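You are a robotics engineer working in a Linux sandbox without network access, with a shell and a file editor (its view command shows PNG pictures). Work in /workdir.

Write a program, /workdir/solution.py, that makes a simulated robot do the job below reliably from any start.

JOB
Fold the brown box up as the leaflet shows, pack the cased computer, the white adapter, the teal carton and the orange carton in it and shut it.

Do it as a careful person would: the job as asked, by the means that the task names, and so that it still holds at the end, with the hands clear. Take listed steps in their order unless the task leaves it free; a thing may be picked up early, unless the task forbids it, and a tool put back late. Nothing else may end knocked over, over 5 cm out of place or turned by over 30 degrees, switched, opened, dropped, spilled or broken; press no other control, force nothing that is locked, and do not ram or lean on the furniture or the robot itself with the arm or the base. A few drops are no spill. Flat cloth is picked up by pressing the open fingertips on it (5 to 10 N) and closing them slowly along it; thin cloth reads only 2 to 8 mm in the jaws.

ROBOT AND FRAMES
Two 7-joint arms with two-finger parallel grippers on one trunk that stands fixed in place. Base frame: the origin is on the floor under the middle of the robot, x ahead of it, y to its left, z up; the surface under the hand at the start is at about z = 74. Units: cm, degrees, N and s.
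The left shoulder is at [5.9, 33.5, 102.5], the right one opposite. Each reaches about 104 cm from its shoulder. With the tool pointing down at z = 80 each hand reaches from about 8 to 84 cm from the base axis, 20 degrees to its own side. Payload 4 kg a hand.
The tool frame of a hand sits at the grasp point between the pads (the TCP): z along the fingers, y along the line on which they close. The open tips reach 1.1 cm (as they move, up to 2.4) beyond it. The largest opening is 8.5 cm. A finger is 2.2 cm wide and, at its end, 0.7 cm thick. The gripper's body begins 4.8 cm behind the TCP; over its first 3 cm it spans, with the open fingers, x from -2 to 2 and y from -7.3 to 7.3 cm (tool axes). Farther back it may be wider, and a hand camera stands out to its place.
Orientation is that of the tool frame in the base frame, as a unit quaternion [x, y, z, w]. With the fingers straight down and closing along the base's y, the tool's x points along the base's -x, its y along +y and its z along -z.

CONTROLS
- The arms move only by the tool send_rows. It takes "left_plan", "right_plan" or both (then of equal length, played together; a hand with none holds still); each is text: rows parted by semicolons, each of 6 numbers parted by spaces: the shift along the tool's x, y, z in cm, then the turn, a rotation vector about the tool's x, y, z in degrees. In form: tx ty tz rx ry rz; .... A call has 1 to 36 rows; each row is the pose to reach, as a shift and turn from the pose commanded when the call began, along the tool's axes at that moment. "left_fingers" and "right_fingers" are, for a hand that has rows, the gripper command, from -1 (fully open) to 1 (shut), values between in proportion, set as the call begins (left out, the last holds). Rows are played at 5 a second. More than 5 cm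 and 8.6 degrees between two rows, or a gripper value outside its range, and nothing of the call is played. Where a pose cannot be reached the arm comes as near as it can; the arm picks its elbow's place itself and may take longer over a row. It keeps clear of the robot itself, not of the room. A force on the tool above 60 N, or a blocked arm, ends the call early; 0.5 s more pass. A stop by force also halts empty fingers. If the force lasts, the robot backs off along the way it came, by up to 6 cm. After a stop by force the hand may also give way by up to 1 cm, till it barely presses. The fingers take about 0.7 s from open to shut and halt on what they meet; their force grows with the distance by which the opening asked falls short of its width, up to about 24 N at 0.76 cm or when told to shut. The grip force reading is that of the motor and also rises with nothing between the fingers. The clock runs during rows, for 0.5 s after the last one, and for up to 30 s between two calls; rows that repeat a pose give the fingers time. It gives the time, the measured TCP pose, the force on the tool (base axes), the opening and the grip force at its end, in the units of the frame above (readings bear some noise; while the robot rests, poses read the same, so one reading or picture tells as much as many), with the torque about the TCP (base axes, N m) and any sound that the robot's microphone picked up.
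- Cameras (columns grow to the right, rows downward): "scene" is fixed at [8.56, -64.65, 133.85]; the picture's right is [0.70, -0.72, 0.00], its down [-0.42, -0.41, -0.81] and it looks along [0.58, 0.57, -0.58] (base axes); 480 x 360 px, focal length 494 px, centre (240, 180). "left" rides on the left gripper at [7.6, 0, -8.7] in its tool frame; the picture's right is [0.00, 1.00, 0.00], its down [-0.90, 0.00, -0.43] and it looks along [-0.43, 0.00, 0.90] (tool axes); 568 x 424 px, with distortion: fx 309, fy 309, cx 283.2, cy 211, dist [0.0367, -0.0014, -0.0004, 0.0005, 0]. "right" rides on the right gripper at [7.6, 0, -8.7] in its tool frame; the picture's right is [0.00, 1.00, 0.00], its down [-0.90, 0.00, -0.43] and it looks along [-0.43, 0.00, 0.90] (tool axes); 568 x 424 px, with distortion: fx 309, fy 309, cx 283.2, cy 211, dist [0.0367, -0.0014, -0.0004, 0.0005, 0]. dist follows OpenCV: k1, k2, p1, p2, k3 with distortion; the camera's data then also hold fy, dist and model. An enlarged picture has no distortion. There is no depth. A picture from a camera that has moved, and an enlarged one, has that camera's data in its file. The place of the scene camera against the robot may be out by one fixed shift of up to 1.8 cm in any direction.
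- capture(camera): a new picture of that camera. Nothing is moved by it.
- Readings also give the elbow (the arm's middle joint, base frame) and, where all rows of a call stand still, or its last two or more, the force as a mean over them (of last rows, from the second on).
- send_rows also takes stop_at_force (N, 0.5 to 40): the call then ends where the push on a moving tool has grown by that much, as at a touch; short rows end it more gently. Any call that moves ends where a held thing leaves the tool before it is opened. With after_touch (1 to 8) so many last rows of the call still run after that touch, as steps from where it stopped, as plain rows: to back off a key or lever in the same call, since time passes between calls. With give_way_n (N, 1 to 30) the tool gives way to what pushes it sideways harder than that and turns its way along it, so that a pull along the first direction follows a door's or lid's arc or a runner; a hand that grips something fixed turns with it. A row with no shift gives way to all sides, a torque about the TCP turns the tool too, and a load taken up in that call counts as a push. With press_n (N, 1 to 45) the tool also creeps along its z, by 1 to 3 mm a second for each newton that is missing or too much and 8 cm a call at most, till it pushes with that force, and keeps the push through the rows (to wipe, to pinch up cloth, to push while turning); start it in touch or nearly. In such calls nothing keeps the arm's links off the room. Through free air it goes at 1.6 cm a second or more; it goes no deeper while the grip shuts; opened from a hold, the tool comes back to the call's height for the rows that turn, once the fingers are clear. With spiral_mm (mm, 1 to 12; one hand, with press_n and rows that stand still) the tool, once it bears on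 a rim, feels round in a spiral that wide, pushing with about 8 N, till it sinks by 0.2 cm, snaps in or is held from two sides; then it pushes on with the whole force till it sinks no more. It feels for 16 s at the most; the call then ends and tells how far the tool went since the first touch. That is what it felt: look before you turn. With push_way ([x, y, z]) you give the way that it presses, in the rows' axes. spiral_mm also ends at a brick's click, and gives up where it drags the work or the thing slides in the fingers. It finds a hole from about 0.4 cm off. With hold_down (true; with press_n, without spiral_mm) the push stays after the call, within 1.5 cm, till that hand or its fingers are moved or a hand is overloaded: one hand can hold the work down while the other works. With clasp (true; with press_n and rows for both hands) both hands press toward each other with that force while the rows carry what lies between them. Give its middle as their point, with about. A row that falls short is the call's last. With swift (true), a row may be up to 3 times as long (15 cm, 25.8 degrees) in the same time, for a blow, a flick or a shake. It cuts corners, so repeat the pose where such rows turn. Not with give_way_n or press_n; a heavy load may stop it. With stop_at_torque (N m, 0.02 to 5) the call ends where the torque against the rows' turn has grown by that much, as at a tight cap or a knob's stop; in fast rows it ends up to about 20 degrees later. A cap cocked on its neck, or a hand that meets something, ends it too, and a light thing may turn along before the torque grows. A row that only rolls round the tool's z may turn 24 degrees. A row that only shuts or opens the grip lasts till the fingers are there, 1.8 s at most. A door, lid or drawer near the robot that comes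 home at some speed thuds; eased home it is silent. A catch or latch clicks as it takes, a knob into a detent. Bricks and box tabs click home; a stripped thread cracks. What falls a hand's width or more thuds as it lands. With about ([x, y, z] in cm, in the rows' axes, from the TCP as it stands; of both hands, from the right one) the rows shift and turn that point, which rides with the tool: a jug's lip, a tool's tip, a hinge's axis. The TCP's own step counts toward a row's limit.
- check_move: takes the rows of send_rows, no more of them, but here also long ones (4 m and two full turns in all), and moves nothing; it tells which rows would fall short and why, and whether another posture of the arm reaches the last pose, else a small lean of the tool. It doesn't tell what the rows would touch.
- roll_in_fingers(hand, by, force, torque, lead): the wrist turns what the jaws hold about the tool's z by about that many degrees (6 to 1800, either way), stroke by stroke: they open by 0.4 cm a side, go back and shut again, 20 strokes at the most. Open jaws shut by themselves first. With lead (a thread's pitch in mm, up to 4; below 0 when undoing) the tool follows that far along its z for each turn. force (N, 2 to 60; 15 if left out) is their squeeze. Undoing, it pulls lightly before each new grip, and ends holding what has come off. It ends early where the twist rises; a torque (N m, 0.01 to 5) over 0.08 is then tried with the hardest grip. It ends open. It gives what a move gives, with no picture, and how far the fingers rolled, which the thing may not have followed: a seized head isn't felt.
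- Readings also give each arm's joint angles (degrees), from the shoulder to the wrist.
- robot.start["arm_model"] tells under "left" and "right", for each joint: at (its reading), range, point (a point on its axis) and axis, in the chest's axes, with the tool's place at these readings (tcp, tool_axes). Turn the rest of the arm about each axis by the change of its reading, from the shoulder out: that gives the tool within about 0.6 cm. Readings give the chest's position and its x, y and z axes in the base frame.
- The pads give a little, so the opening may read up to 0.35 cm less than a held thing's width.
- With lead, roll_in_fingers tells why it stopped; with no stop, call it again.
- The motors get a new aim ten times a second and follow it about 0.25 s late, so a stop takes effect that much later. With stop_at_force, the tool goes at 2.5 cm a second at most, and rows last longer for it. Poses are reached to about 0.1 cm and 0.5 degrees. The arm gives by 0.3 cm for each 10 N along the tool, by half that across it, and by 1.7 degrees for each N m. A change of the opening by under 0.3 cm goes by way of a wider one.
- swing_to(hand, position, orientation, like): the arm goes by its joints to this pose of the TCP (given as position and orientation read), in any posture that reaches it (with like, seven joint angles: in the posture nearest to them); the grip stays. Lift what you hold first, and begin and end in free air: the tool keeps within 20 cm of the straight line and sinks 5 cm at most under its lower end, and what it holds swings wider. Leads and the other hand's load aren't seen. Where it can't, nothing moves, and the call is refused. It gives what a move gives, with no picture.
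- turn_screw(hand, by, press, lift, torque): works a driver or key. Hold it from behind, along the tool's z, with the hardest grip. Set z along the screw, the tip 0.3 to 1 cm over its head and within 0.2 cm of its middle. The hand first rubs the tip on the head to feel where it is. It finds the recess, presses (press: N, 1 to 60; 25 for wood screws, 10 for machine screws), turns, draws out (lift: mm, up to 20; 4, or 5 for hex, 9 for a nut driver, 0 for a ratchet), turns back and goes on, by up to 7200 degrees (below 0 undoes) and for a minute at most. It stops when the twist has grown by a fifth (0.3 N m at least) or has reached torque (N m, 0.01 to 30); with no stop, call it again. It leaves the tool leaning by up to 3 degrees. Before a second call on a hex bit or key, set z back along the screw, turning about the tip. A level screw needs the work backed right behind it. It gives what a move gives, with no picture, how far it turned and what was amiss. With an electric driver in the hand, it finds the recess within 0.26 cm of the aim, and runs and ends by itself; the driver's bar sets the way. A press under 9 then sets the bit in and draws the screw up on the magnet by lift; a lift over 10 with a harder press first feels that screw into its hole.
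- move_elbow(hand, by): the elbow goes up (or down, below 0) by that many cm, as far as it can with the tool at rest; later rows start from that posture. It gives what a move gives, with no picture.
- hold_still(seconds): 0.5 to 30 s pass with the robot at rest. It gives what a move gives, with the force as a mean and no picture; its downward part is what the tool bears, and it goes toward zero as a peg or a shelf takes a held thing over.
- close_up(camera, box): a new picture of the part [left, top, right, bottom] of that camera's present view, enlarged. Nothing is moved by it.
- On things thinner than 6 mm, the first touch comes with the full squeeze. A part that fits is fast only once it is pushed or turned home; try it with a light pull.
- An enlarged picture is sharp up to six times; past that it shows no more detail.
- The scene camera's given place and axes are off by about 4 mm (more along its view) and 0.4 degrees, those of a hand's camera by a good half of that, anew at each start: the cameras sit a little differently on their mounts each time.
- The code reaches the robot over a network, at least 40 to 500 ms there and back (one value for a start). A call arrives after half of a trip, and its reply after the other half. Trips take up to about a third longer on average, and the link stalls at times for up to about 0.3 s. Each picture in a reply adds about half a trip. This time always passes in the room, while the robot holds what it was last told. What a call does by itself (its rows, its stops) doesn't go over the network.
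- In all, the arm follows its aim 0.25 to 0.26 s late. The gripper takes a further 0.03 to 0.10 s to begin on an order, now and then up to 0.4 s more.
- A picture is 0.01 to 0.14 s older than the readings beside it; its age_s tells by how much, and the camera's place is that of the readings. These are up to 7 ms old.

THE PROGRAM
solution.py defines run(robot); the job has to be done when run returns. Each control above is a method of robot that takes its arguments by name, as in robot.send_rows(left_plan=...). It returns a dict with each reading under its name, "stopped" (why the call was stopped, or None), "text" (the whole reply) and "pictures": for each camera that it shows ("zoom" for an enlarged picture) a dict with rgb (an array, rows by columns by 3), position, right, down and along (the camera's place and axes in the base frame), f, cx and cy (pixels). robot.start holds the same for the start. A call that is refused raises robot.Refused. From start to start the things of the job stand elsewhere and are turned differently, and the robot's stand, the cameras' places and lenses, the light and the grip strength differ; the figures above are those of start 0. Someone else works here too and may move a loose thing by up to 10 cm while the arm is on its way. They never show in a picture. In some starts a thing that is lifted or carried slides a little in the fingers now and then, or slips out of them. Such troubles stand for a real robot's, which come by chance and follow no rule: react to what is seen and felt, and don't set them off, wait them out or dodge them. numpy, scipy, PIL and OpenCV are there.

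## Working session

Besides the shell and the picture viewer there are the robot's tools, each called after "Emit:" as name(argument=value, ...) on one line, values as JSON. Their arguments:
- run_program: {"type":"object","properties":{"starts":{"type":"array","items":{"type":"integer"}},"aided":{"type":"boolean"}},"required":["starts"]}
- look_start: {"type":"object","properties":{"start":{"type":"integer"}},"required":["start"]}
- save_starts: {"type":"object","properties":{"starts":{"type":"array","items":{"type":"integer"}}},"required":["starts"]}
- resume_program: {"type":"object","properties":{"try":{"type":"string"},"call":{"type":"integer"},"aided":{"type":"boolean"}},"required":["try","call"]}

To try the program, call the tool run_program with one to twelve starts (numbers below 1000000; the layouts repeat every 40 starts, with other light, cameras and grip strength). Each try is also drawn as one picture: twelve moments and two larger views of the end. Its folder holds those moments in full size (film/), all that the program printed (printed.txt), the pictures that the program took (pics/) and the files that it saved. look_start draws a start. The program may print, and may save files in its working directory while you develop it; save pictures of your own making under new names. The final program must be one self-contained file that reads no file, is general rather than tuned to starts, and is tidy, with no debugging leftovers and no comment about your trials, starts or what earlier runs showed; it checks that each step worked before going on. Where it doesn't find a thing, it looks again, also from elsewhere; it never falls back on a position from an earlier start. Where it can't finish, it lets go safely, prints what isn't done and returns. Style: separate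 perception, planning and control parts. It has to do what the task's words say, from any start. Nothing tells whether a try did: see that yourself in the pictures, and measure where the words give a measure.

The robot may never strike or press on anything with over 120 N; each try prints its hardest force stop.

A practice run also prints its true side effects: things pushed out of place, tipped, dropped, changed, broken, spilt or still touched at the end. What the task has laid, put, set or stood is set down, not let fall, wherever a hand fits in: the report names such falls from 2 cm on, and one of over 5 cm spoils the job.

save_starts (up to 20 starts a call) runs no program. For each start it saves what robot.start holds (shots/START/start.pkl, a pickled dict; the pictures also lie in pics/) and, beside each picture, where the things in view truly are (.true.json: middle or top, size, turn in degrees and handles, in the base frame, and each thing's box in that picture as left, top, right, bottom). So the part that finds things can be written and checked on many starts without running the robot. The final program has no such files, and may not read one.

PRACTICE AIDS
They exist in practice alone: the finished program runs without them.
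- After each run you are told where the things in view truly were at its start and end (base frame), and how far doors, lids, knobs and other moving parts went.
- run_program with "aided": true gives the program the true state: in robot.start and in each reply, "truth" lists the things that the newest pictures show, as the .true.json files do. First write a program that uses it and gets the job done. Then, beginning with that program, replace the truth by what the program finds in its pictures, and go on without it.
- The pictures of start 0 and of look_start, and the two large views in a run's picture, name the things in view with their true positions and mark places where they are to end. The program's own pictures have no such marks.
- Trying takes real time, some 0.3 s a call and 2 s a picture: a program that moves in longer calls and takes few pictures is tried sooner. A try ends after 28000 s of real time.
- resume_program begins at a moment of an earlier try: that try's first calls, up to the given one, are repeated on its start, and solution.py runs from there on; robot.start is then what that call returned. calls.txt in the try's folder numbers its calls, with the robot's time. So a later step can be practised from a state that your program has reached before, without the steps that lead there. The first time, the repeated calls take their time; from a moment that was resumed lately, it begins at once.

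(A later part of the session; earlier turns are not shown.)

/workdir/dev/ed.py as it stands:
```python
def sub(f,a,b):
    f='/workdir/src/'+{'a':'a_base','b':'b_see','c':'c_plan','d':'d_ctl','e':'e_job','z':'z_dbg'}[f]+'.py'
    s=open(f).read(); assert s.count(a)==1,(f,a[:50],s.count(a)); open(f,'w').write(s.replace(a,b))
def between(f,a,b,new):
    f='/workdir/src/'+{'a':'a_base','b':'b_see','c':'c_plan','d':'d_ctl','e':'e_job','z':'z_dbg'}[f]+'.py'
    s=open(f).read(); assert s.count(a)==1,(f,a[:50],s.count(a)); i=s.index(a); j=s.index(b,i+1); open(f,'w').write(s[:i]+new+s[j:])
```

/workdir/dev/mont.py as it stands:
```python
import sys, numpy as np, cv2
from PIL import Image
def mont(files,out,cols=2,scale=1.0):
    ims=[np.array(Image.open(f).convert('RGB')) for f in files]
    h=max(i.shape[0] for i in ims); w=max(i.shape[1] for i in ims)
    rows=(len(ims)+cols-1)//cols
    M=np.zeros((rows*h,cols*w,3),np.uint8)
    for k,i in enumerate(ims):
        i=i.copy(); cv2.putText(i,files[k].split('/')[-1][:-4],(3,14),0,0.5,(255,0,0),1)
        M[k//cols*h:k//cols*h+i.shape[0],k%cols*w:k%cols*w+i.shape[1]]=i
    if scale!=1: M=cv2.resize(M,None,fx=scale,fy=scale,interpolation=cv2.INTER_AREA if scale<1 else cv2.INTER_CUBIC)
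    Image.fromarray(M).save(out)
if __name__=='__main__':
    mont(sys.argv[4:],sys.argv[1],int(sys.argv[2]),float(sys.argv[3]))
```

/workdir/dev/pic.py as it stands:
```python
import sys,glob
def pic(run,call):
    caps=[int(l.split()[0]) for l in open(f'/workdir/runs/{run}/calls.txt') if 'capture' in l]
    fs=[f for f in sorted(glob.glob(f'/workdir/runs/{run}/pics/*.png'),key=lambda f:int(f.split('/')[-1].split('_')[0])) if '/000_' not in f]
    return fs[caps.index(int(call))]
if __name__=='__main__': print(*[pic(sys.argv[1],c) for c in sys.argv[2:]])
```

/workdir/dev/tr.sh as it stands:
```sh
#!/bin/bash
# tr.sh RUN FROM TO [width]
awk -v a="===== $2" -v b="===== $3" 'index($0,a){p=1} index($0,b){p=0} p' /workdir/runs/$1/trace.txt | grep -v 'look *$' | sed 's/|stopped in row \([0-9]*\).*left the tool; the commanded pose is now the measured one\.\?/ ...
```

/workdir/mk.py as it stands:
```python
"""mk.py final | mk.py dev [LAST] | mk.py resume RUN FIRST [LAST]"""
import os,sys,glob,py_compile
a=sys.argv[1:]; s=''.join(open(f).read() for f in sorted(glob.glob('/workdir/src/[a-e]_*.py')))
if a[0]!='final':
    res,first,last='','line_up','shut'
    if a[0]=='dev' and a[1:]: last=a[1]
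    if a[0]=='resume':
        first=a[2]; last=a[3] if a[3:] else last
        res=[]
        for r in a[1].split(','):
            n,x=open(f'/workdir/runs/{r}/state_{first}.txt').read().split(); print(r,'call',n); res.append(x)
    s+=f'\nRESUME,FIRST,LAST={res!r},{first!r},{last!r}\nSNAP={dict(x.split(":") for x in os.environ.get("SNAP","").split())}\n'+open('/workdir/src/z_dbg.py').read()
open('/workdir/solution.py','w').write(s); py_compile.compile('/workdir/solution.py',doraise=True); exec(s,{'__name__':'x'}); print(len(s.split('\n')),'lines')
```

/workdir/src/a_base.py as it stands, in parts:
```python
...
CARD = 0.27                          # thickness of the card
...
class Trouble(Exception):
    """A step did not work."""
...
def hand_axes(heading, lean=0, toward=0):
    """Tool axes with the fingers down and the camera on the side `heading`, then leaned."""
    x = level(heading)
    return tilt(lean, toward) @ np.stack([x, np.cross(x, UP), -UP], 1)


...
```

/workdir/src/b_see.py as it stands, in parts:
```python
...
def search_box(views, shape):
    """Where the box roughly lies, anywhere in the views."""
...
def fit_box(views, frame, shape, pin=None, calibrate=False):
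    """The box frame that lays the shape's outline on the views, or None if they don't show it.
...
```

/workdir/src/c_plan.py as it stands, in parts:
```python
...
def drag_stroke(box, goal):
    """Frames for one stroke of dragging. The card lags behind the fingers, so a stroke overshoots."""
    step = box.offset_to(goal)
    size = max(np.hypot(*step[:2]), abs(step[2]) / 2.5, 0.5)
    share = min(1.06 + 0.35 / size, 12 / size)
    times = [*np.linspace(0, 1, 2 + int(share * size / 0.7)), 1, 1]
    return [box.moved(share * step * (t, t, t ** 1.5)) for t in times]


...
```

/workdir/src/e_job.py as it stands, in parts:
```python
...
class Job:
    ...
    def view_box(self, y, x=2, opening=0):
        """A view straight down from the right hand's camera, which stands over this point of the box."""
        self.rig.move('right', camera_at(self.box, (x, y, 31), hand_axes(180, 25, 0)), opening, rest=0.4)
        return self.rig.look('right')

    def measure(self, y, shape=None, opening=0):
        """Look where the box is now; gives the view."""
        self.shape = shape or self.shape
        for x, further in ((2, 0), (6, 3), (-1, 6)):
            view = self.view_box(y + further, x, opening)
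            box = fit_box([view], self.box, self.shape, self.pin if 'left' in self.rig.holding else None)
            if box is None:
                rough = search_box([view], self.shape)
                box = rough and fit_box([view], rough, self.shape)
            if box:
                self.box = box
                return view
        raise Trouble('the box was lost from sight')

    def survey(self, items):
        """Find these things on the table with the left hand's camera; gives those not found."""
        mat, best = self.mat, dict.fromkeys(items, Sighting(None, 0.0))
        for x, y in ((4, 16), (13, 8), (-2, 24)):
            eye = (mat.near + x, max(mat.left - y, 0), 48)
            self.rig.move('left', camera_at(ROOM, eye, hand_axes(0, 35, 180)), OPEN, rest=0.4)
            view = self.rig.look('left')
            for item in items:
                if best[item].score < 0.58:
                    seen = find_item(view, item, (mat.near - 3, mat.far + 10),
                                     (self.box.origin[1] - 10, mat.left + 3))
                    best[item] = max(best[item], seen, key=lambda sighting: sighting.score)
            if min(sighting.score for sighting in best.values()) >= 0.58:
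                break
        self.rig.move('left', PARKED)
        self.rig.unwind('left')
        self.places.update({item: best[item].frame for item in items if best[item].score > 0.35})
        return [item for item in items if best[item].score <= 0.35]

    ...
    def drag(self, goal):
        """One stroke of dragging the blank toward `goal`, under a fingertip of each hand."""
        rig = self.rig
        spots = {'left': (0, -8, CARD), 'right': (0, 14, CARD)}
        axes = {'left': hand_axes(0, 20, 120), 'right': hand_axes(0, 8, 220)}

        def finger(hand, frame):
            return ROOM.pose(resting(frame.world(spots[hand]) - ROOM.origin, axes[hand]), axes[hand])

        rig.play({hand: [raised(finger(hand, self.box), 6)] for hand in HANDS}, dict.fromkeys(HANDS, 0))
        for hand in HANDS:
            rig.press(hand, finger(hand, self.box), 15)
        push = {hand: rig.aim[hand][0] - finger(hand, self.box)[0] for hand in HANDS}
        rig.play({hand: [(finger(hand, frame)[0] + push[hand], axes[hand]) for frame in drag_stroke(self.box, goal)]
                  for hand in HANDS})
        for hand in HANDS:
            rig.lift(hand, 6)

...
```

```bash
cd /workdir; python3 - <<'E'
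exec(open('dev/ed.py').read())
sub('e',"spots = {'left': (0, -8, CARD), 'right': (0, 14, CARD)}","spots = {'left': (0, -14, CARD), 'right': (-7.5, 23, CARD)}")
sub('e',"'right': hand_axes(0, 8, 220)}","'right': hand_axes(0, 18, 200)}")
sub('c',"abs(step[2]) / 2.5, 0.5)","abs(step[2]) / 2.8, 0.5)")
E
dev/tr.sh 055_start27 fold_wings raise_lid 170; sed -n '/^def search_box/,/^def fit_item/p' src/b_see.py
```

```text
===== fold_wings [  30   60  -22   79  -16   22 -114] [-10  32 -14 106  11  43 -10]
340 fold_wings.measure.view_box lhold26 R [4.3 21.1 17.8] F[1 0 0] o0.00 
    fit_box 49.05 -7.74 179.98 moved -0.05 0.06 -0.01 n 102/139 ERR 0.05 0.16 -0.02
342 fold_wings lhold28 R [-11.6 22.0 8.1] F[-1 0 1] o8.50 
343 fold_wings.fold_over lhold25 R [-9.0 19.6 6.4] F[-1 0 -1] o8.50 
344 fold_over.catch.approach lhold26 R [-9.1 19.6 0.4] F[0 0 0] o8.50 
345 fold_wings.fold_over.catch lhold27 R [-7.8 19.6 -0.7] F[-12 1 -1] o8.50 teal[44.5,-5.0,75.5]-1t0 LW3
346 fold_wings.fold_over.catch lhold28 R [-7.7 19.7 -0.7] F[-14 1 0] o8.50 comp[52.5,-9.8,75.6]-1t0
347 fold_wings.fold_over.catch lhold27 R [-7.0 19.7 1.1] F[-10 2 1] o8.50 LW35
348 fold_wings.fold_over lhold28 R [-8.6 19.5 0.8] F[0 1 0] o8.50 LW12
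349 fold_wings.fold_over lhold26 R [-6.2 19.5 1.2] F[-9 -1 3] o8.50 LW57
350 fold_wings.fold_over lhold26 R [-2.3 22.2 -0.1] F[-1 -1 5] o8.50 box[49.0,-8.0,74.2]178t0 LW162
351 fold_wings.fold_over lhold26 R [-2.3 22.2 -0.2] F[-1 -1 4] o8.50 LW164
352 fold_wings.fold_over lhold26 R [-6.1 22.2 7.0 ] F[1 0 -1] o8.49 LW97
353 fold_wings.measure.view_box lhold27 R [4.2 21.1 17.7] F[0 0 0] o0.00 
    fit_box 49.11 -7.68 179.27 moved 0.06 0.06 -0.71 n 51/96 ERR 0.11 0.32 1.27
    card_share 0.00
355 fold_wings lhold26 R [11.6 22.1 7.9] F[1 0 -1] o8.50 
356 fold_wings.fold_over lhold27 R [8.9 19.6 6.1] F[0 0 1] o8.50 
357 fold_over.catch.approach lhold26 R [8.9 19.6 0.3] F[0 0 0] o8.50 
358 fold_wings.fold_over.catch lhold25 R [8.1 19.6 -1.0 ] F[11 1 4] o8.50 comp[52.8,-9.9,75.6]-1t0
359 fold_wings.fold_over.catch lhold25 R [7.8 19.6 -1.0 ] F[13 1 5] o8.50 box[49.3,-8.0,74.1]180t0 comp[52.9,-9.8,75.6]0t0 teal[44.8,-5.1,75.5]-1t0
360 fold_wings.fold_over.catch lhold24 R [7.5 19.7 -1.0 ] F[14 2 4] o8.50 adap[44.8,-10.8,75.5]-180t0 teal[44.9,-5.1,75.5]0t0 oran[53.4,-4.4,75.4]-179t0
361 fold_wings.fold_over.catch lhold24 R [7.4 19.7 -1.0 ] F[16 3 4] o8.50 
362 fold_wings.fold_over.catch lhold24 R [6.8 19.7 0.5] F[16 5 2] o8.50 RW28
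363 fold_wings.fold_over lhold23 R [8.4 19.4 0.9] F[0 0 0] o8.50 RW8
364 fold_wings.fold_over lhold23 R [6.5 19.4 0.9] F[13 0 4] o8.50 RW42
365 fold_wings.fold_over lhold23 R [2.0 22.2 -0.1] F[1 0 5] o8.50 box[49.3,-7.9,74.1]-178t0 comp[53.0,-9.7,75.6]2t0 adap[44.8,-10.9,75.5]-178t0 RW160
366 fold_wings.fold_over lhold23 R [2.0 22.2 -0.2] F[1 0 5] o8.50 
367 fold_wings.fold_over lhold22 R [6.0 22.1 7.1] F[1 1 0] o8.50 RW96
368 fold_wings.measure.view_box lhold23 R [4.2 21.0 17.7] F[0 0 0] o0.00 
    fit_box NONE
    fit_box 51.03 -27.19 1.71 moved 0.33 1.11 -4.29 n 47/129 ERR 1.73 -19.29 179.71
    card_share 0.00
def search_box(views, shape):
    """Where the box roughly lies, anywhere in the views."""
    plan = Plan((15, 110), (-85, 55), CARD, 0.7)
    votes = 0
    for view in views:
        tone = plan.picture(view)[0]
        light, red, _ = shades(tone)
        votes = votes + has_colour(tone, BROWN) * 1.0 - ((red < 0.03) & (light > 0.4))
    best = (0.5, None)
    for yaw in range(0, 360, 3):
        inside = plan.stencil(shape.solids, yaw, 33)
        around = (cv2.dilate(inside, np.ones((7, 7))) - inside) * (1 - plan.stencil(shape.unsure, yaw, 33))
        score = correlate(np.sign(votes), inside - around) / inside.sum()
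        if score.max() > best[0]:
            best = (score.max(), Frame(*plan.points.reshape(-1, 3)[score.argmax(), :2], yaw))
    return best[1]


def outline(view, frame, shape):
    """Points of the box's outline in this view (box frame), and their outward ways in the picture."""
    covered = np.zeros(view.tone.shape[:2], np.float32)
    points, normals = [], []
    for index, solid in enumerate(shape.solids + shape.unsure):
        pixels = view.project(frame.world(solid))
        hull = cv2.convexHull(pixels.astype(np.float32), returnPoints=False)[:, 0]
        cv2.fillConvexPoly(covered, np.int32(np.round(pixels[hull] * 16)), 1, shift=4)
        if index >= len(shape.solids):
            continue
        for a, b in zip(hull, np.roll(hull, -1)):
            count = int(np.linalg.norm(solid[b] - solid[a]) / 0.4)
            along = pixels[b] - pixels[a]
            for share in (np.arange(count) + 0.5) / max(count, 1):
                points.append(solid[a] + share * (solid[b] - solid[a]))
                normals.append(np.array([along[1], -along[0]]) / (np.linalg.norm(along) + 1e-9))
    points, normals = np.array(points), np.array(normals)
    pixels = view.project(frame.world(points))
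    beyond = pixels[:, None] + normals[:, None] * np.array([2.0, 4.0, 6.0])[:, None]
    free = (sample(covered, beyond).max(1) < 0.5) & view.shows(pixels, 7)
    return points[free], normals[free]


def card_edges(view, frame, shape, window):
    """Where card gives way to mat or table, within `window` pixels of the expected outline."""
    points, normals = outline(view, frame, shape)
    if not len(points):
        return Edges(view, points, normals, normals, 0)
    gap = 7                                               # half pixels to either side of an edge
    steps = np.arange(-2 * window - gap, 2 * window + gap + 1) / 2
    pixels = view.project(frame.world(points))
    light, red, blue = shades(sample(view.tone, pixels[:, None] + normals[:, None] * steps[:, None]))
    warmth = 2 * red - blue
    inner, outer = warmth[:, :-2 * gap], warmth[:, 2 * gap:]
    fits = (inner > 0.17) & (outer < 0.08) & (light[:, 2 * gap:] > 0.25) & (light[:, :-2 * gap] > 0.2)
    middle = (inner + outer) / 2
    before, after = warmth[:, gap:-gap] - middle, warmth[:, gap + 1:1 - gap] - middle
    place = steps[gap:-gap] + 0.5 * before / np.maximum(before - after, 1e-6)
    slack = np.where(fits & (before >= 0) & (after < 0), np.abs(place), np.inf)
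    found = np.isfinite(slack.min(1))
    shift = place[np.arange(len(points)), slack.argmin(1)]
    return Edges(view, points[found], normals[found], (pixels + normals * shift[:, None])[found], len(points))


def edge_errors(edges, frame, mount=None):
    return ((edges.view.project(frame.world(edges.points), mount) - edges.pixels) * edges.normals).sum(1)


def fit_box(views, frame, shape, pin=None, calibrate=False):
    """The box frame that lays the shape's outline on the views, or None if they don't show it.

    `pin` is a point of the box that a finger holds down, and so has hardly moved.
    With `calibrate`, the mounting errors of the cameras are worked out along with the frame.
    """
    anchor, firmness = ((0, 0, 0), 0.3) if pin is None else (pin, 12)
    anchored = frame.world(anchor)
    cameras = list(dict.fromkeys(view.camera for view in views)) if calibrate else []
    mounts = np.array([camera.mount for camera in cameras]).reshape(-1, 6)
    spread = np.array([0.15, 0.15, 0.25, 0.2, 0.2, 0.2])
    for window in (14, 8, 4, 3):
        found = [card_edges(view, frame, shape, window) for view in views]
        if sum(len(edges.points) for edges in found) < 25:
            return None

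        def errors(values):
            tried = dict(zip(cameras, values[3:].reshape(-1, 6)))
            moved = frame.moved(values[:3])
            misses = np.concatenate([edge_errors(edges, moved, tried.get(edges.view.camera)) for edges in found])
            damped = misses / (1 + (5 * misses / window) ** 2) ** 0.45
            return np.r_[damped, firmness * (moved.world(anchor) - anchored), 0.1 * values[2],
                         1.5 * (values[3:].reshape(-1, 6) / spread).ravel()]

        values = least_squares(errors, np.r_[0, 0, 0, mounts.ravel()], max_nfev=25).x
        frame, mounts = frame.moved(values[:3]), values[3:].reshape(-1, 6)
        for camera, mount in zip(cameras, mounts):
            camera.mount = mount
    close = sum((np.abs(edge_errors(edges, frame)) < 1.5).sum() for edges in found)
    return frame if close > max(20, 0.2 * sum(edges.expected for edges in found)) else None


def card_share(view, frame, points):
    """The share of these points (box frame) at which the view shows card."""
    pixels = view.project(frame.world(points))[None]
    return (has_colour(sample(view.tone, pixels), BROWN) & view.shows(pixels)).mean()


def item_edges(view, item, frame):
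    """Points on the edges of a thing that face the camera, and their cross ways in the picture."""
    corners = cuboid(item.size)
    eye = frame.local(view.position)
    shares = np.linspace(0.15, 0.85, 12)[:, None]
    points, ways = [], []
    for i in range(4):
        along = corners[(i + 1) % 4] - corners[i]
        faces_camera = (eye - corners[i]) @ np.cross(along, UP) > 0.15 * eye[2] * np.linalg.norm(along)
        for start in [corners[i + 4]] + [corners[i]] * int(faces_camera):
            points.append(start + shares * along)
            ends = view.project(frame.world([start, start + along]))
            way = (ends[1] - ends[0]) / np.linalg.norm(ends[1] - ends[0])
            ways.append(np.tile((way[1], -way[0]), (len(shares), 1)))
    return np.concatenate(points), np.concatenate(ways)


def fit_item(view, item, frame, floor=0.0):
```

```bash
cd /workdir; python3 dev/mont.py /tmp/m.png 3 0.75 $(python3 dev/pic.py 055_start27 341 354 369)
```

```text
(no output)
```

View /tmp/m.png

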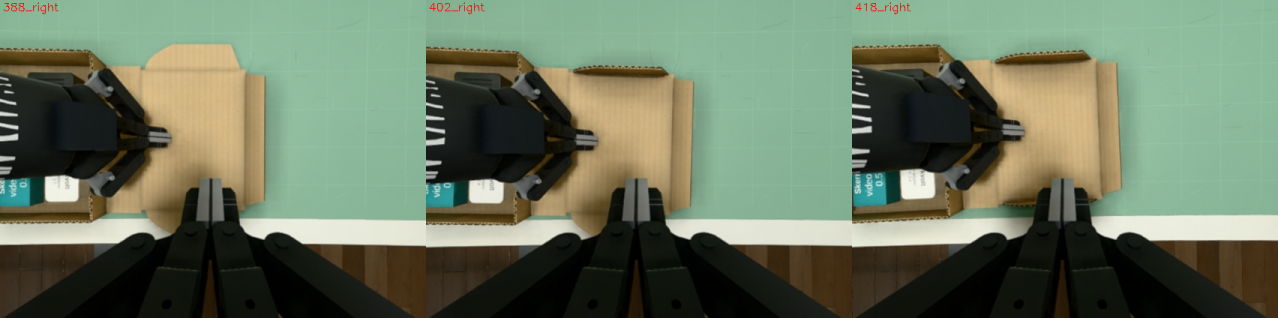

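```bash
cd /workdir; python3 - <<'E'
exec(open('dev/ed.py').read())
sub('b','''def search_box(views, shape):
    """Where the box roughly lies, anywhere in the views."""''','''def search_box(views, shape, last=None):
    """Where the box roughly lies, anywhere in the views; it can't have turned far since `last`."""''')
sub('b',"for yaw in range(0, 360, 3):","for yaw in range(0, 360, 3) if last is None else last.yaw + np.arange(-45, 46, 3):")
between('e','    def measure(self, y','    def survey(','''    def measure(self, y, shape=None, opening=0):
        """Look where the box is now; gives the view. A box that is held down can't have gone far."""
        self.shape = shape or self.shape
        pin = self.pin if 'left' in self.rig.holding else None
        for x, further in ((2, 0), (6, 3), (-1, 1)):
            view = self.view_box(y + further, x, opening)
            box = fit_box([view], self.box, self.shape, pin)
            if box is None and pin is None:
                rough = search_box([view], self.shape, self.box)
                box = rough and fit_box([view], rough, self.shape)
            if box:
                self.box = box
                return view
        if pin is None:
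            raise Trouble('the box was lost from sight')
        return view

''')
E
python3 mk.py dev
```

```text
1626 lines
```

Emit:
run_program(starts=[9,27,33,1,13,38], aided=true)

```text
start 9: the program ran to its end; ended at 275 s after 115 calls; force stops 1, the hardest at 60 N; side effects: none; picture: runs/058_start9/film.png
truly, at the start (base frame, cm): brown box middle [55.4, -25.4, 74.1], turned 146.0 degrees; cased computer middle [68.4, 3.2, 75.3], turned 153.0 degrees; brown box inside top [55.3, -25.5, 74.3], turned 146.0 degrees; white adapter middle [58.4, 0.9, 75.2], turned 131.0 degrees; teal carton middle [81.2, 9.0, 75.2], turned 11.0 degrees; orange carton middle [63.1, 15.2, 75.1], turned -98.0 degrees; brown box right back ear middle [40.4, -26.8, 74.1], turned to 0.0 degrees (shut 90.0, open 0.0); brown box back wall middle [50.2, -33.3, 74.1], turned to -0.0 degrees (shut 90.0, open 0.0); brown box right side middle [45.6, -18.9, 74.1], turned to 0.0 degrees (shut 90.0, open 0.0); brown box right lid wing middle [36.1, -35.1, 74.1], turned to 0.0 degrees (shut 90.0, open 0.0); brown box lid middle [45.2, -40.8, 74.1], turned to -0.0 degrees (shut 90.0, open 0.0); brown box left back ear middle [59.9, -39.7, 74.1], turned to 0.0 degrees (shut 90.0, open 0.0); brown box lid flap middle [40.5, -47.9, 74.1], turned to 0.0 degrees (shut 90.0, open 0.0); brown box left lid wing middle [54.0, -46.9, 74.1], turned to 0.0 degrees (shut 90.0, open 0.0); brown box front wall middle [60.6, -17.5, 74.1], turned to -0.0 degrees (shut 90.0, open 0.0); brown box right front ear middle [51.0, -10.9, 74.1], turned to 0.0 degrees (shut 90.0, open 0.0)
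truly, at the end (base frame, cm): brown box middle [51.1, -23.4, 74.2], turned 177.0 degrees; cased computer middle [68.4, 3.2, 75.3], turned 153.0 degrees; brown box inside top [51.0, -23.6, 74.3], turned 177.0 degrees; white adapter middle [58.4, 0.9, 75.2], turned 131.0 degrees; teal carton middle [81.2, 9.0, 75.2], turned 11.0 degrees; orange carton middle [63.1, 15.2, 75.1], turned -98.0 degrees; brown box right front ear middle [41.5, -13.2, 76.1], turned to 1.4 degrees (shut 90.0, open 0.0); brown box inner wall middle [51.9, -9.2, 74.2], turned to -0.4 degrees (shut 90.0, open 0.0); brown box wall top middle [51.8, -11.6, 74.2], turned to 0.3 degrees (shut 90.0, open 0.0); brown box left front ear middle [59.0, -16.5, 76.6], turned to 83.9 degrees (shut 90.0, open 0.0); brown box front wall middle [51.6, -14.0, 74.1], turned to 0.0 degrees (shut 90.0, open 0.0); brown box right side middle [40.8, -22.8, 76.1], turned to 72.9 degrees (shut 90.0, open 0.0); brown box right back ear middle [42.6, -30.3, 76.8], turned to 82.0 degrees (shut 90.0, open 0.0); brown box left side middle [61.0, -24.0, 76.2], turned to 79.9 degrees (shut 90.0, open 0.0); brown box left back ear middle [58.3, -31.1, 76.6], turned to 85.1 degrees (shut 90.0, open 0.0); brown box back wall middle [50.5, -32.9, 74.2], turned to -0.0 degrees (shut 90.0, open 0.0)
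truly, parts that move: brown box right back ear turns from 90 (shut) to 0 (open) degrees: 0 at the start, -1.6 to 145.6 on the way, 82 at the end; brown box back wall turns from 90 (shut) to 0 (open) degrees: -0 at the start, -0.1 to 0.1 on the way, -0 at the end; brown box right side turns from 90 (shut) to 0 (open) degrees: 0 at the start, -0.3 to 135.1 on the way, 72.9 at the end; brown box right lid wing turns from 90 (shut) to 0 (open) degrees: 0 at the start, 0 to 0 on the way, 0 at the end; brown box lid turns from 90 (shut) to 0 (open) degrees: -0 at the start, -0.1 to 0.1 on the way, 0.1 at the end; brown box left back ear turns from 90 (shut) to 0 (open) degrees: 0 at the start, -0.2 to 151 on the way, 85.1 at the end; brown box lid flap turns from 90 (shut) to 0 (open) degrees: 0 at the start, 0 to 0.2 on the way, 0.2 at the end; brown box left lid wing turns from 90 (shut) to 0 (open) degrees: 0 at the start, 0 to 0.4 on the way, 0.3 at the end
Stopped: a move ended early: stopped in row 3 (left hand): the force on the tool passed its limit at 60 N (the readings are from after the stop); the commanded pose is now the measured one. Not done: fold the ears, raise the front wall, lock the front wall, pack the four things, move the tray to the middle, fold the back wall and the flap, fold the wings, raise the lid, shut the lid.

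start 27: the program ran to its end; ended at 873 s after 430 calls; force stops 0; side effects: none; picture: runs/058_start27/film.png
truly, at the start (base frame, cm): brown box middle [50.8, -18.1, 74.1], turned 177.0 degrees; cased computer middle [45.3, 10.6, 75.3], turned 16.0 degrees; brown box inside top [50.8, -18.3, 74.3], turned 177.0 degrees; white adapter middle [73.0, 17.8, 75.2], turned 124.0 degrees; teal carton middle [61.2, 8.2, 75.2], turned 102.0 degrees; orange carton middle [51.7, 2.2, 75.1], turned 65.0 degrees; brown box back wall middle [50.3, -27.6, 74.1], turned to -0.0 degrees (shut 90.0, open 0.0); brown box right back ear middle [38.6, -26.9, 74.1], turned to 0.0 degrees (shut 90.0, open 0.0); brown box lid middle [49.8, -36.5, 74.1], turned to 0.0 degrees (shut 90.0, open 0.0); brown box right side middle [39.1, -17.5, 74.1], turned to 0.0 degrees (shut 90.0, open 0.0); brown box right lid wing middle [39.0, -36.2, 74.1], turned to 0.0 degrees (shut 90.0, open 0.0); brown box left back ear middle [62.0, -28.2, 74.1], turned to 0.0 degrees (shut 90.0, open 0.0); brown box left side middle [62.5, -18.8, 74.1], turned to 0.0 degrees (shut 90.0, open 0.0); brown box left lid wing middle [60.5, -37.4, 74.1], turned to 0.0 degrees (shut 90.0, open 0.0); brown box front wall middle [51.4, -8.7, 74.1], turned to -0.0 degrees (shut 90.0, open 0.0); brown box lid flap middle [49.3, -45.0, 74.1], turned to 0.0 degrees (shut 90.0, open 0.0)
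truly, at the end (base frame, cm): brown box middle [49.1, -7.2, 74.1], turned 180.0 degrees; cased computer middle [52.6, -9.9, 75.6], turned -1.0 degrees; brown box inside top [49.1, -7.4, 74.3], turned 180.0 degrees; white adapter middle [44.2, -10.2, 75.5], turned 180.0 degrees; teal carton middle [44.8, -4.3, 75.5], turned -2.0 degrees; orange carton middle [53.1, -4.0, 75.4], turned 179.0 degrees; brown box right lid wing middle [40.0, -25.4, 77.3], turned to 98.1 degrees (shut 90.0, open 0.0); brown box lid middle [48.9, -25.5, 75.8], turned to 5.0 degrees (shut 90.0, open 0.0); brown box lid flap middle [48.9, -33.1, 78.4], turned to 50.7 degrees (shut 90.0, open 0.0); brown box left lid wing middle [58.0, -25.6, 77.3], turned to 94.1 degrees (shut 90.0, open 0.0); brown box right back ear middle [41.7, -14.4, 76.2], turned to 84.2 degrees (shut 90.0, open 0.0); brown box back wall middle [49.0, -16.7, 74.3], turned to 5.3 degrees (shut 90.0, open 0.0); brown box left back ear middle [56.4, -14.5, 76.2], turned to 85.6 degrees (shut 90.0, open 0.0); brown box right side middle [39.4, -7.1, 76.2], turned to 88.6 degrees (shut 90.0, open 0.0); brown box left side middle [58.8, -7.3, 76.2], turned to 88.6 degrees (shut 90.0, open 0.0); brown box wall top middle [49.1, -0.1, 78.3], turned to 83.0 degrees (shut 90.0, open 0.0)
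truly, parts that move: brown box back wall turns from 90 (shut) to 0 (open) degrees: -0 at the start, -0.6 to 68.4 on the way, 5.3 at the end; brown box right back ear turns from 90 (shut) to 0 (open) degrees: 0 at the start, -4.3 to 150 on the way, 84.2 at the end; brown box lid turns from 90 (shut) to 0 (open) degrees: 0 at the start, -0.1 to 38.8 on the way, 5 at the end; brown box right side turns from 90 (shut) to 0 (open) degrees: 0 at the start, 0 to 136.4 on the way, 88.6 at the end; brown box right lid wing turns from 90 (shut) to 0 (open) degrees: 0 at the start, 0 to 172 on the way, 98.1 at the end; brown box left back ear turns from 90 (shut) to 0 (open) degrees: 0 at the start, -0.3 to 152.4 on the way, 85.6 at the end; brown box left side turns from 90 (shut) to 0 (open) degrees: 0 at the start, 0 to 134.3 on the way, 88.6 at the end; brown box left lid wing turns from 90 (shut) to 0 (open) degrees: 0 at the start, 0 to 160 on the way, 94.1 at the end
Stopped: the lid's wing is not between the fingers. Not done: raise the lid, shut the lid.

start 33: the program ran to its end; ended at 305 s after 128 calls; force stops 0; side effects: none; picture: runs/058_start33/film.png
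truly, at the start (base frame, cm): brown box middle [61.7, -18.8, 74.1], turned 169.0 degrees; cased computer middle [79.9, -1.7, 75.3], turned -63.0 degrees; brown box inside top [61.7, -19.0, 74.3], turned 169.0 degrees; white adapter middle [62.0, 1.2, 75.2], turned -9.0 degrees; teal carton middle [75.9, 12.3, 75.2], turned 144.0 degrees; orange carton middle [63.0, 9.9, 75.1], turned 173.0 degrees; brown box right back ear middle [48.5, -25.8, 74.1], turned to 0.0 degrees (shut 90.0, open 0.0); brown box right side middle [50.2, -16.6, 74.1], turned to 0.0 degrees (shut 90.0, open 0.0); brown box right lid wing middle [47.6, -35.1, 74.1], turned to 0.0 degrees (shut 90.0, open 0.0); brown box back wall middle [59.9, -28.1, 74.1], turned to -0.0 degrees (shut 90.0, open 0.0); brown box lid middle [58.2, -36.9, 74.1], turned to 0.0 degrees (shut 90.0, open 0.0); brown box right front ear middle [52.1, -7.1, 74.1], turned to 0.0 degrees (shut 90.0, open 0.0); brown box front wall middle [63.6, -9.5, 74.1], turned to -0.0 degrees (shut 90.0, open 0.0); brown box wall top middle [64.0, -7.2, 74.1], turned to -0.0 degrees (shut 90.0, open 0.0); brown box lid flap middle [56.5, -45.3, 74.1], turned to 0.0 degrees (shut 90.0, open 0.0); brown box left back ear middle [71.4, -30.3, 74.1], turned to 0.0 degrees (shut 90.0, open 0.0)
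truly, at the end (base frame, cm): brown box middle [63.6, -25.9, 74.2], turned -156.0 degrees; cased computer middle [79.9, -1.7, 75.3], turned -63.0 degrees; brown box inside top [63.6, -26.1, 74.3], turned -156.0 degrees; white adapter middle [62.0, 1.2, 75.2], turned -9.0 degrees; teal carton middle [75.9, 12.3, 75.2], turned 144.0 degrees; orange carton middle [63.0, 9.9, 75.1], turned 173.0 degrees; brown box inner wall middle [58.5, -14.5, 78.6], turned to 1.4 degrees (shut 90.0, open 0.0); brown box wall top middle [59.1, -15.9, 76.8], turned to 15.4 degrees (shut 90.0, open 0.0); brown box right back ear middle [56.8, -37.1, 77.0], turned to 80.8 degrees (shut 90.0, open 0.0); brown box front wall middle [59.9, -17.6, 75.3], turned to 35.2 degrees (shut 90.0, open 0.0); brown box right side middle [53.0, -30.6, 74.9], turned to 20.5 degrees (shut 90.0, open 0.0); brown box left front ear middle [67.5, -16.1, 76.6], turned to 83.0 degrees (shut 90.0, open 0.0); brown box right front ear middle [49.1, -21.8, 74.9], turned to 0.8 degrees (shut 90.0, open 0.0); brown box right lid wing middle [61.4, -47.4, 74.2], turned to 0.6 degrees (shut 90.0, open 0.0); brown box back wall middle [67.4, -34.6, 74.2], turned to 0.0 degrees (shut 90.0, open 0.0); brown box left side middle [72.7, -21.8, 76.2], turned to 79.3 degrees (shut 90.0, open 0.0)
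truly, parts that move: brown box right back ear turns from 90 (shut) to 0 (open) degrees: 0 at the start, -1.3 to 143.8 on the way, 80.8 at the end; brown box right side turns from 90 (shut) to 0 (open) degrees: 0 at the start, -0.4 to 134.9 on the way, 20.5 at the end; brown box right lid wing turns from 90 (shut) to 0 (open) degrees: 0 at the start, 0 to 0.6 on the way, 0.6 at the end; brown box back wall turns from 90 (shut) to 0 (open) degrees: -0 at the start, -1.1 to 1.6 on the way, 0 at the end; brown box lid turns from 90 (shut) to 0 (open) degrees: 0 at the start, -0.1 to 0 on the way, 0 at the end; brown box right front ear turns from 90 (shut) to 0 (open) degrees: 0 at the start, -1.3 to 9.9 on the way, 0.8 at the end; brown box front wall turns from 90 (shut) to 0 (open) degrees: -0 at the start, -0.1 to 68 on the way, 35.2 at the end; brown box wall top turns from 90 (shut) to 0 (open) degrees: -0 at the start, -0.4 to 34.3 on the way, 15.4 at the end
Stopped: the box was lost from sight. Not done: lock the front wall, pack the four things, move the tray to the middle, fold the back wall and the flap, fold the wings, raise the lid, shut the lid.

start 1: the program ran to its end; ended at 914 s after 389 calls; force stops 0; side effects: none; picture: runs/058_start1/film.png
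truly, at the start (base frame, cm): brown box middle [62.1, -22.6, 74.1], turned -176.0 degrees; cased computer middle [74.7, 1.1, 75.3], turned -25.0 degrees; brown box inside top [62.1, -22.7, 74.3], turned -176.0 degrees; white adapter middle [56.4, 3.9, 75.2], turned 49.0 degrees; teal carton middle [74.8, 11.0, 75.2], turned 141.0 degrees; orange carton middle [64.6, 4.6, 75.1], turned 157.0 degrees; brown box right back ear middle [51.2, -32.8, 74.1], turned to 0.0 degrees (shut 90.0, open 0.0); brown box right lid wing middle [52.8, -42.0, 74.1], turned to 0.0 degrees (shut 90.0, open 0.0); brown box back wall middle [62.8, -32.0, 74.1], turned to -0.0 degrees (shut 90.0, open 0.0); brown box right side middle [50.4, -23.4, 74.1], turned to 0.0 degrees (shut 90.0, open 0.0); brown box lid middle [63.5, -40.9, 74.1], turned to 0.0 degrees (shut 90.0, open 0.0); brown box lid flap middle [64.2, -49.4, 74.1], turned to 0.0 degrees (shut 90.0, open 0.0); brown box right front ear middle [49.7, -13.8, 74.1], turned to 0.0 degrees (shut 90.0, open 0.0); brown box left back ear middle [74.5, -31.0, 74.1], turned to 0.0 degrees (shut 90.0, open 0.0); brown box left lid wing middle [74.2, -40.4, 74.1], turned to 0.0 degrees (shut 90.0, open 0.0); brown box front wall middle [61.4, -13.1, 74.1], turned to -0.0 degrees (shut 90.0, open 0.0)
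truly, at the end (base frame, cm): brown box middle [60.7, -3.8, 74.1], turned 179.0 degrees; cased computer middle [63.3, -7.2, 75.6], turned 1.0 degrees; brown box inside top [60.7, -4.0, 74.3], turned 179.0 degrees; white adapter middle [56.0, -7.3, 75.5], turned 1.0 degrees; teal carton middle [56.8, -1.5, 75.5], turned 179.0 degrees; orange carton middle [64.7, -0.9, 75.4], turned 179.0 degrees; brown box lid flap middle [60.4, -30.1, 79.0], turned to 0.5 degrees (shut 90.0, open 0.0); brown box wall top middle [60.8, 3.3, 78.3], turned to 80.8 degrees (shut 90.0, open 0.0); brown box left side middle [70.4, -4.0, 76.2], turned to 88.4 degrees (shut 90.0, open 0.0); brown box left back ear middle [68.0, -11.4, 76.2], turned to 81.3 degrees (shut 90.0, open 0.0); brown box front wall middle [60.8, 3.6, 76.2], turned to 89.3 degrees (shut 90.0, open 0.0); brown box lid middle [60.5, -22.0, 76.5], turned to 12.1 degrees (shut 90.0, open 0.0); brown box back wall middle [60.6, -13.3, 74.3], turned to 4.9 degrees (shut 90.0, open 0.0); brown box right back ear middle [53.2, -11.1, 76.2], turned to 81.9 degrees (shut 90.0, open 0.0); brown box right side middle [51.0, -3.7, 76.2], turned to 89.0 degrees (shut 90.0, open 0.0); brown box right lid wing middle [49.7, -22.1, 76.6], turned to 0.1 degrees (shut 90.0, open 0.0)
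truly, parts that move: brown box right back ear turns from 90 (shut) to 0 (open) degrees: 0 at the start, -3.8 to 144.8 on the way, 81.9 at the end; brown box right lid wing turns from 90 (shut) to 0 (open) degrees: 0 at the start, 0 to 0.1 on the way, 0.1 at the end; brown box back wall turns from 90 (shut) to 0 (open) degrees: -0 at the start, -0.9 to 46.3 on the way, 4.9 at the end; brown box right side turns from 90 (shut) to 0 (open) degrees: 0 at the start, -1.3 to 136.2 on the way, 89 at the end; brown box lid turns from 90 (shut) to 0 (open) degrees: 0 at the start, -0.1 to 61.5 on the way, 12.1 at the end; brown box lid flap turns from 90 (shut) to 0 (open) degrees: 0 at the start, 0 to 4.4 on the way, 0.5 at the end; brown box right front ear turns from 90 (shut) to 0 (open) degrees: 0 at the start, -3.8 to 147.9 on the way, 89.5 at the end; brown box left back ear turns from 90 (shut) to 0 (open) degrees: 0 at the start, -0.2 to 143.9 on the way, 81.3 at the end
Stopped: the lid's flap slipped out of the fingers. Not done: fold the back wall and the flap, fold the wings, raise the lid, shut the lid.

start 13: the program ran to its end; ended at 818 s after 416 calls; force stops 0; side effects: none; picture: runs/058_start13/film.png
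truly, at the start (base frame, cm): brown box middle [58.9, -5.7, 74.1], turned 140.0 degrees; cased computer middle [59.6, 22.1, 75.3], turned -168.0 degrees; brown box inside top [58.8, -5.8, 74.3], turned 140.0 degrees; white adapter middle [61.2, 33.6, 75.2], turned 176.0 degrees; teal carton middle [73.9, 17.5, 75.2], turned 138.0 degrees; orange carton middle [82.1, 22.4, 75.1], turned 86.0 degrees; brown box right back ear middle [43.9, -5.5, 74.1], turned to 0.0 degrees (shut 90.0, open 0.0); brown box right lid wing middle [38.7, -13.3, 74.1], turned to 0.0 degrees (shut 90.0, open 0.0); brown box back wall middle [52.8, -13.0, 74.1], turned to -0.0 degrees (shut 90.0, open 0.0); brown box right side middle [49.8, 1.8, 74.1], turned to 0.0 degrees (shut 90.0, open 0.0); brown box lid middle [47.1, -19.9, 74.1], turned to -0.0 degrees (shut 90.0, open 0.0); brown box right front ear middle [56.0, 9.2, 74.1], turned to 0.0 degrees (shut 90.0, open 0.0); brown box lid flap middle [41.7, -26.4, 74.1], turned to 0.0 degrees (shut 90.0, open 0.0); brown box left back ear middle [61.9, -20.4, 74.1], turned to 0.0 degrees (shut 90.0, open 0.0); brown box front wall middle [64.9, 1.6, 74.1], turned to -0.0 degrees (shut 90.0, open 0.0); brown box left lid wing middle [55.2, -27.0, 74.1], turned to 0.0 degrees (shut 90.0, open 0.0)
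truly, at the end (base frame, cm): brown box middle [51.3, -8.4, 74.1], turned -180.0 degrees; cased computer middle [54.9, -10.8, 75.6], turned -180.0 degrees; brown box inside top [51.3, -8.6, 74.3], turned -180.0 degrees; white adapter middle [46.5, -11.7, 75.5], turned 180.0 degrees; teal carton middle [47.0, -5.9, 75.5], turned -180.0 degrees; orange carton middle [55.4, -5.2, 75.4], turned -179.0 degrees; brown box wall top middle [51.2, -1.3, 78.3], turned to 83.7 degrees (shut 90.0, open 0.0); brown box right lid wing middle [42.2, -25.6, 80.0], turned to 91.2 degrees (shut 90.0, open 0.0); brown box left side middle [61.0, -8.4, 76.2], turned to 88.6 degrees (shut 90.0, open 0.0); brown box inner wall middle [51.2, -1.7, 76.3], turned to 95.2 degrees (shut 90.0, open 0.0); brown box right back ear middle [43.9, -15.9, 76.2], turned to 81.2 degrees (shut 90.0, open 0.0); brown box left back ear middle [58.7, -15.7, 76.2], turned to 84.9 degrees (shut 90.0, open 0.0); brown box right side middle [41.6, -8.5, 76.2], turned to 88.6 degrees (shut 90.0, open 0.0); brown box lid middle [51.3, -25.9, 78.5], turned to 7.6 degrees (shut 90.0, open 0.0); brown box back wall middle [51.3, -17.8, 74.8], turned to 18.3 degrees (shut 90.0, open 0.0); brown box lid flap middle [51.4, -32.5, 83.0], turned to 50.9 degrees (shut 90.0, open 0.0)
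truly, parts that move: brown box right back ear turns from 90 (shut) to 0 (open) degrees: 0 at the start, -2.6 to 144.4 on the way, 81.2 at the end; brown box right lid wing turns from 90 (shut) to 0 (open) degrees: 0 at the start, -0.1 to 165 on the way, 91.2 at the end; brown box back wall turns from 90 (shut) to 0 (open) degrees: -0 at the start, -0.5 to 76.7 on the way, 18.3 at the end; brown box right side turns from 90 (shut) to 0 (open) degrees: 0 at the start, -0.7 to 135.6 on the way, 88.6 at the end; brown box lid turns from 90 (shut) to 0 (open) degrees: -0 at the start, -0.1 to 39.1 on the way, 7.6 at the end; brown box right front ear turns from 90 (shut) to 0 (open) degrees: 0 at the start, -2.6 to 148.2 on the way, 89.5 at the end; brown box lid flap turns from 90 (shut) to 0 (open) degrees: 0 at the start, -5.2 to 88.4 on the way, 50.9 at the end; brown box left back ear turns from 90 (shut) to 0 (open) degrees: 0 at the start, -0.1 to 150.6 on the way, 84.9 at the end
Stopped: a move ended early: out of reach. Not done: raise the lid, shut the lid.

start 38: the program ran to its end; ended at 1041 s after 481 calls; force stops 0; side effects: none; picture: runs/058_start38/film.png
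truly, at the start (base frame, cm): brown box middle [64.1, -21.9, 74.1], turned 162.0 degrees; cased computer middle [74.1, -2.3, 75.3], turned -23.0 degrees; brown box inside top [64.0, -22.1, 74.3], turned 162.0 degrees; white adapter middle [52.0, 0.6, 75.2], turned -24.0 degrees; teal carton middle [62.4, 8.4, 75.2], turned 10.0 degrees; orange carton middle [74.1, 9.3, 75.1], turned 151.0 degrees; brown box right lid wing middle [48.0, -36.3, 74.1], turned to 0.0 degrees (shut 90.0, open 0.0); brown box lid middle [58.2, -39.4, 74.1], turned to 0.0 degrees (shut 90.0, open 0.0); brown box right back ear middle [50.0, -27.1, 74.1], turned to 0.0 degrees (shut 90.0, open 0.0); brown box back wall middle [61.1, -30.9, 74.1], turned to -0.0 degrees (shut 90.0, open 0.0); brown box lid flap middle [55.5, -47.5, 74.1], turned to 0.0 degrees (shut 90.0, open 0.0); brown box right side middle [52.9, -18.2, 74.1], turned to 0.0 degrees (shut 90.0, open 0.0); brown box left lid wing middle [68.3, -43.0, 74.1], turned to 0.0 degrees (shut 90.0, open 0.0); brown box left back ear middle [72.2, -34.5, 74.1], turned to 0.0 degrees (shut 90.0, open 0.0); brown box right front ear middle [56.0, -9.1, 74.1], turned to 0.0 degrees (shut 90.0, open 0.0); brown box left side middle [75.2, -25.6, 74.1], turned to 0.0 degrees (shut 90.0, open 0.0)
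truly, at the end (base frame, cm): brown box middle [51.9, -7.1, 74.1], turned 180.0 degrees; brown box inside top [51.9, -7.3, 74.3], turned 180.0 degrees; brown box back wall middle [51.9, -14.7, 76.2], turned to 87.0 degrees (shut 90.0, open 0.0); brown box wall top middle [52.0, 0.0, 78.3], turned to 81.4 degrees (shut 90.0, open 0.0); brown box lid middle [51.9, -7.8, 78.0], turned to 94.6 degrees (shut 90.0, open 0.0); brown box front wall middle [52.0, 0.3, 76.2], turned to 89.3 degrees (shut 90.0, open 0.0); brown box inner wall middle [52.0, -0.4, 76.3], turned to 97.6 degrees (shut 90.0, open 0.0); brown box lid flap middle [52.0, -0.9, 76.2], turned to 84.8 degrees (shut 90.0, open 0.0); brown box left lid wing middle [61.1, -7.7, 76.5], turned to 91.8 degrees (shut 90.0, open 0.0); brown box right lid wing middle [42.7, -7.5, 76.5], turned to 89.8 degrees (shut 90.0, open 0.0); brown box left side middle [61.6, -7.2, 76.2], turned to 89.4 degrees (shut 90.0, open 0.0); brown box right side middle [42.3, -7.1, 76.2], turned to 89.4 degrees (shut 90.0, open 0.0); copper heat sink middle [54.7, 46.5, 74.7], turned -100.0 degrees; box leaflet middle [92.4, -17.9, 87.3], turned -89.0 degrees
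truly, parts that move: brown box right lid wing turns from 90 (shut) to 0 (open) degrees: 0 at the start, 0 to 166.4 on the way, 89.8 at the end; brown box lid turns from 90 (shut) to 0 (open) degrees: 0 at the start, -6.4 to 94.7 on the way, 94.6 at the end; brown box right back ear turns from 90 (shut) to 0 (open) degrees: 0 at the start, -2.3 to 148.4 on the way, 89.3 at the end; brown box back wall turns from 90 (shut) to 0 (open) degrees: -0 at the start, -0.8 to 90.6 on the way, 87 at the end; brown box lid flap turns from 90 (shut) to 0 (open) degrees: 0 at the start, -5.6 to 101.8 on the way, 84.8 at the end; brown box right side turns from 90 (shut) to 0 (open) degrees: 0 at the start, -0.1 to 135.4 on the way, 89.4 at the end; brown box left lid wing turns from 90 (shut) to 0 (open) degrees: 0 at the start, 0 to 158.3 on the way, 91.8 at the end; brown box left back ear turns from 90 (shut) to 0 (open) degrees: 0 at the start, -0.1 to 149.2 on the way, 89.3 at the end
The box is folded, packed and shut.
```

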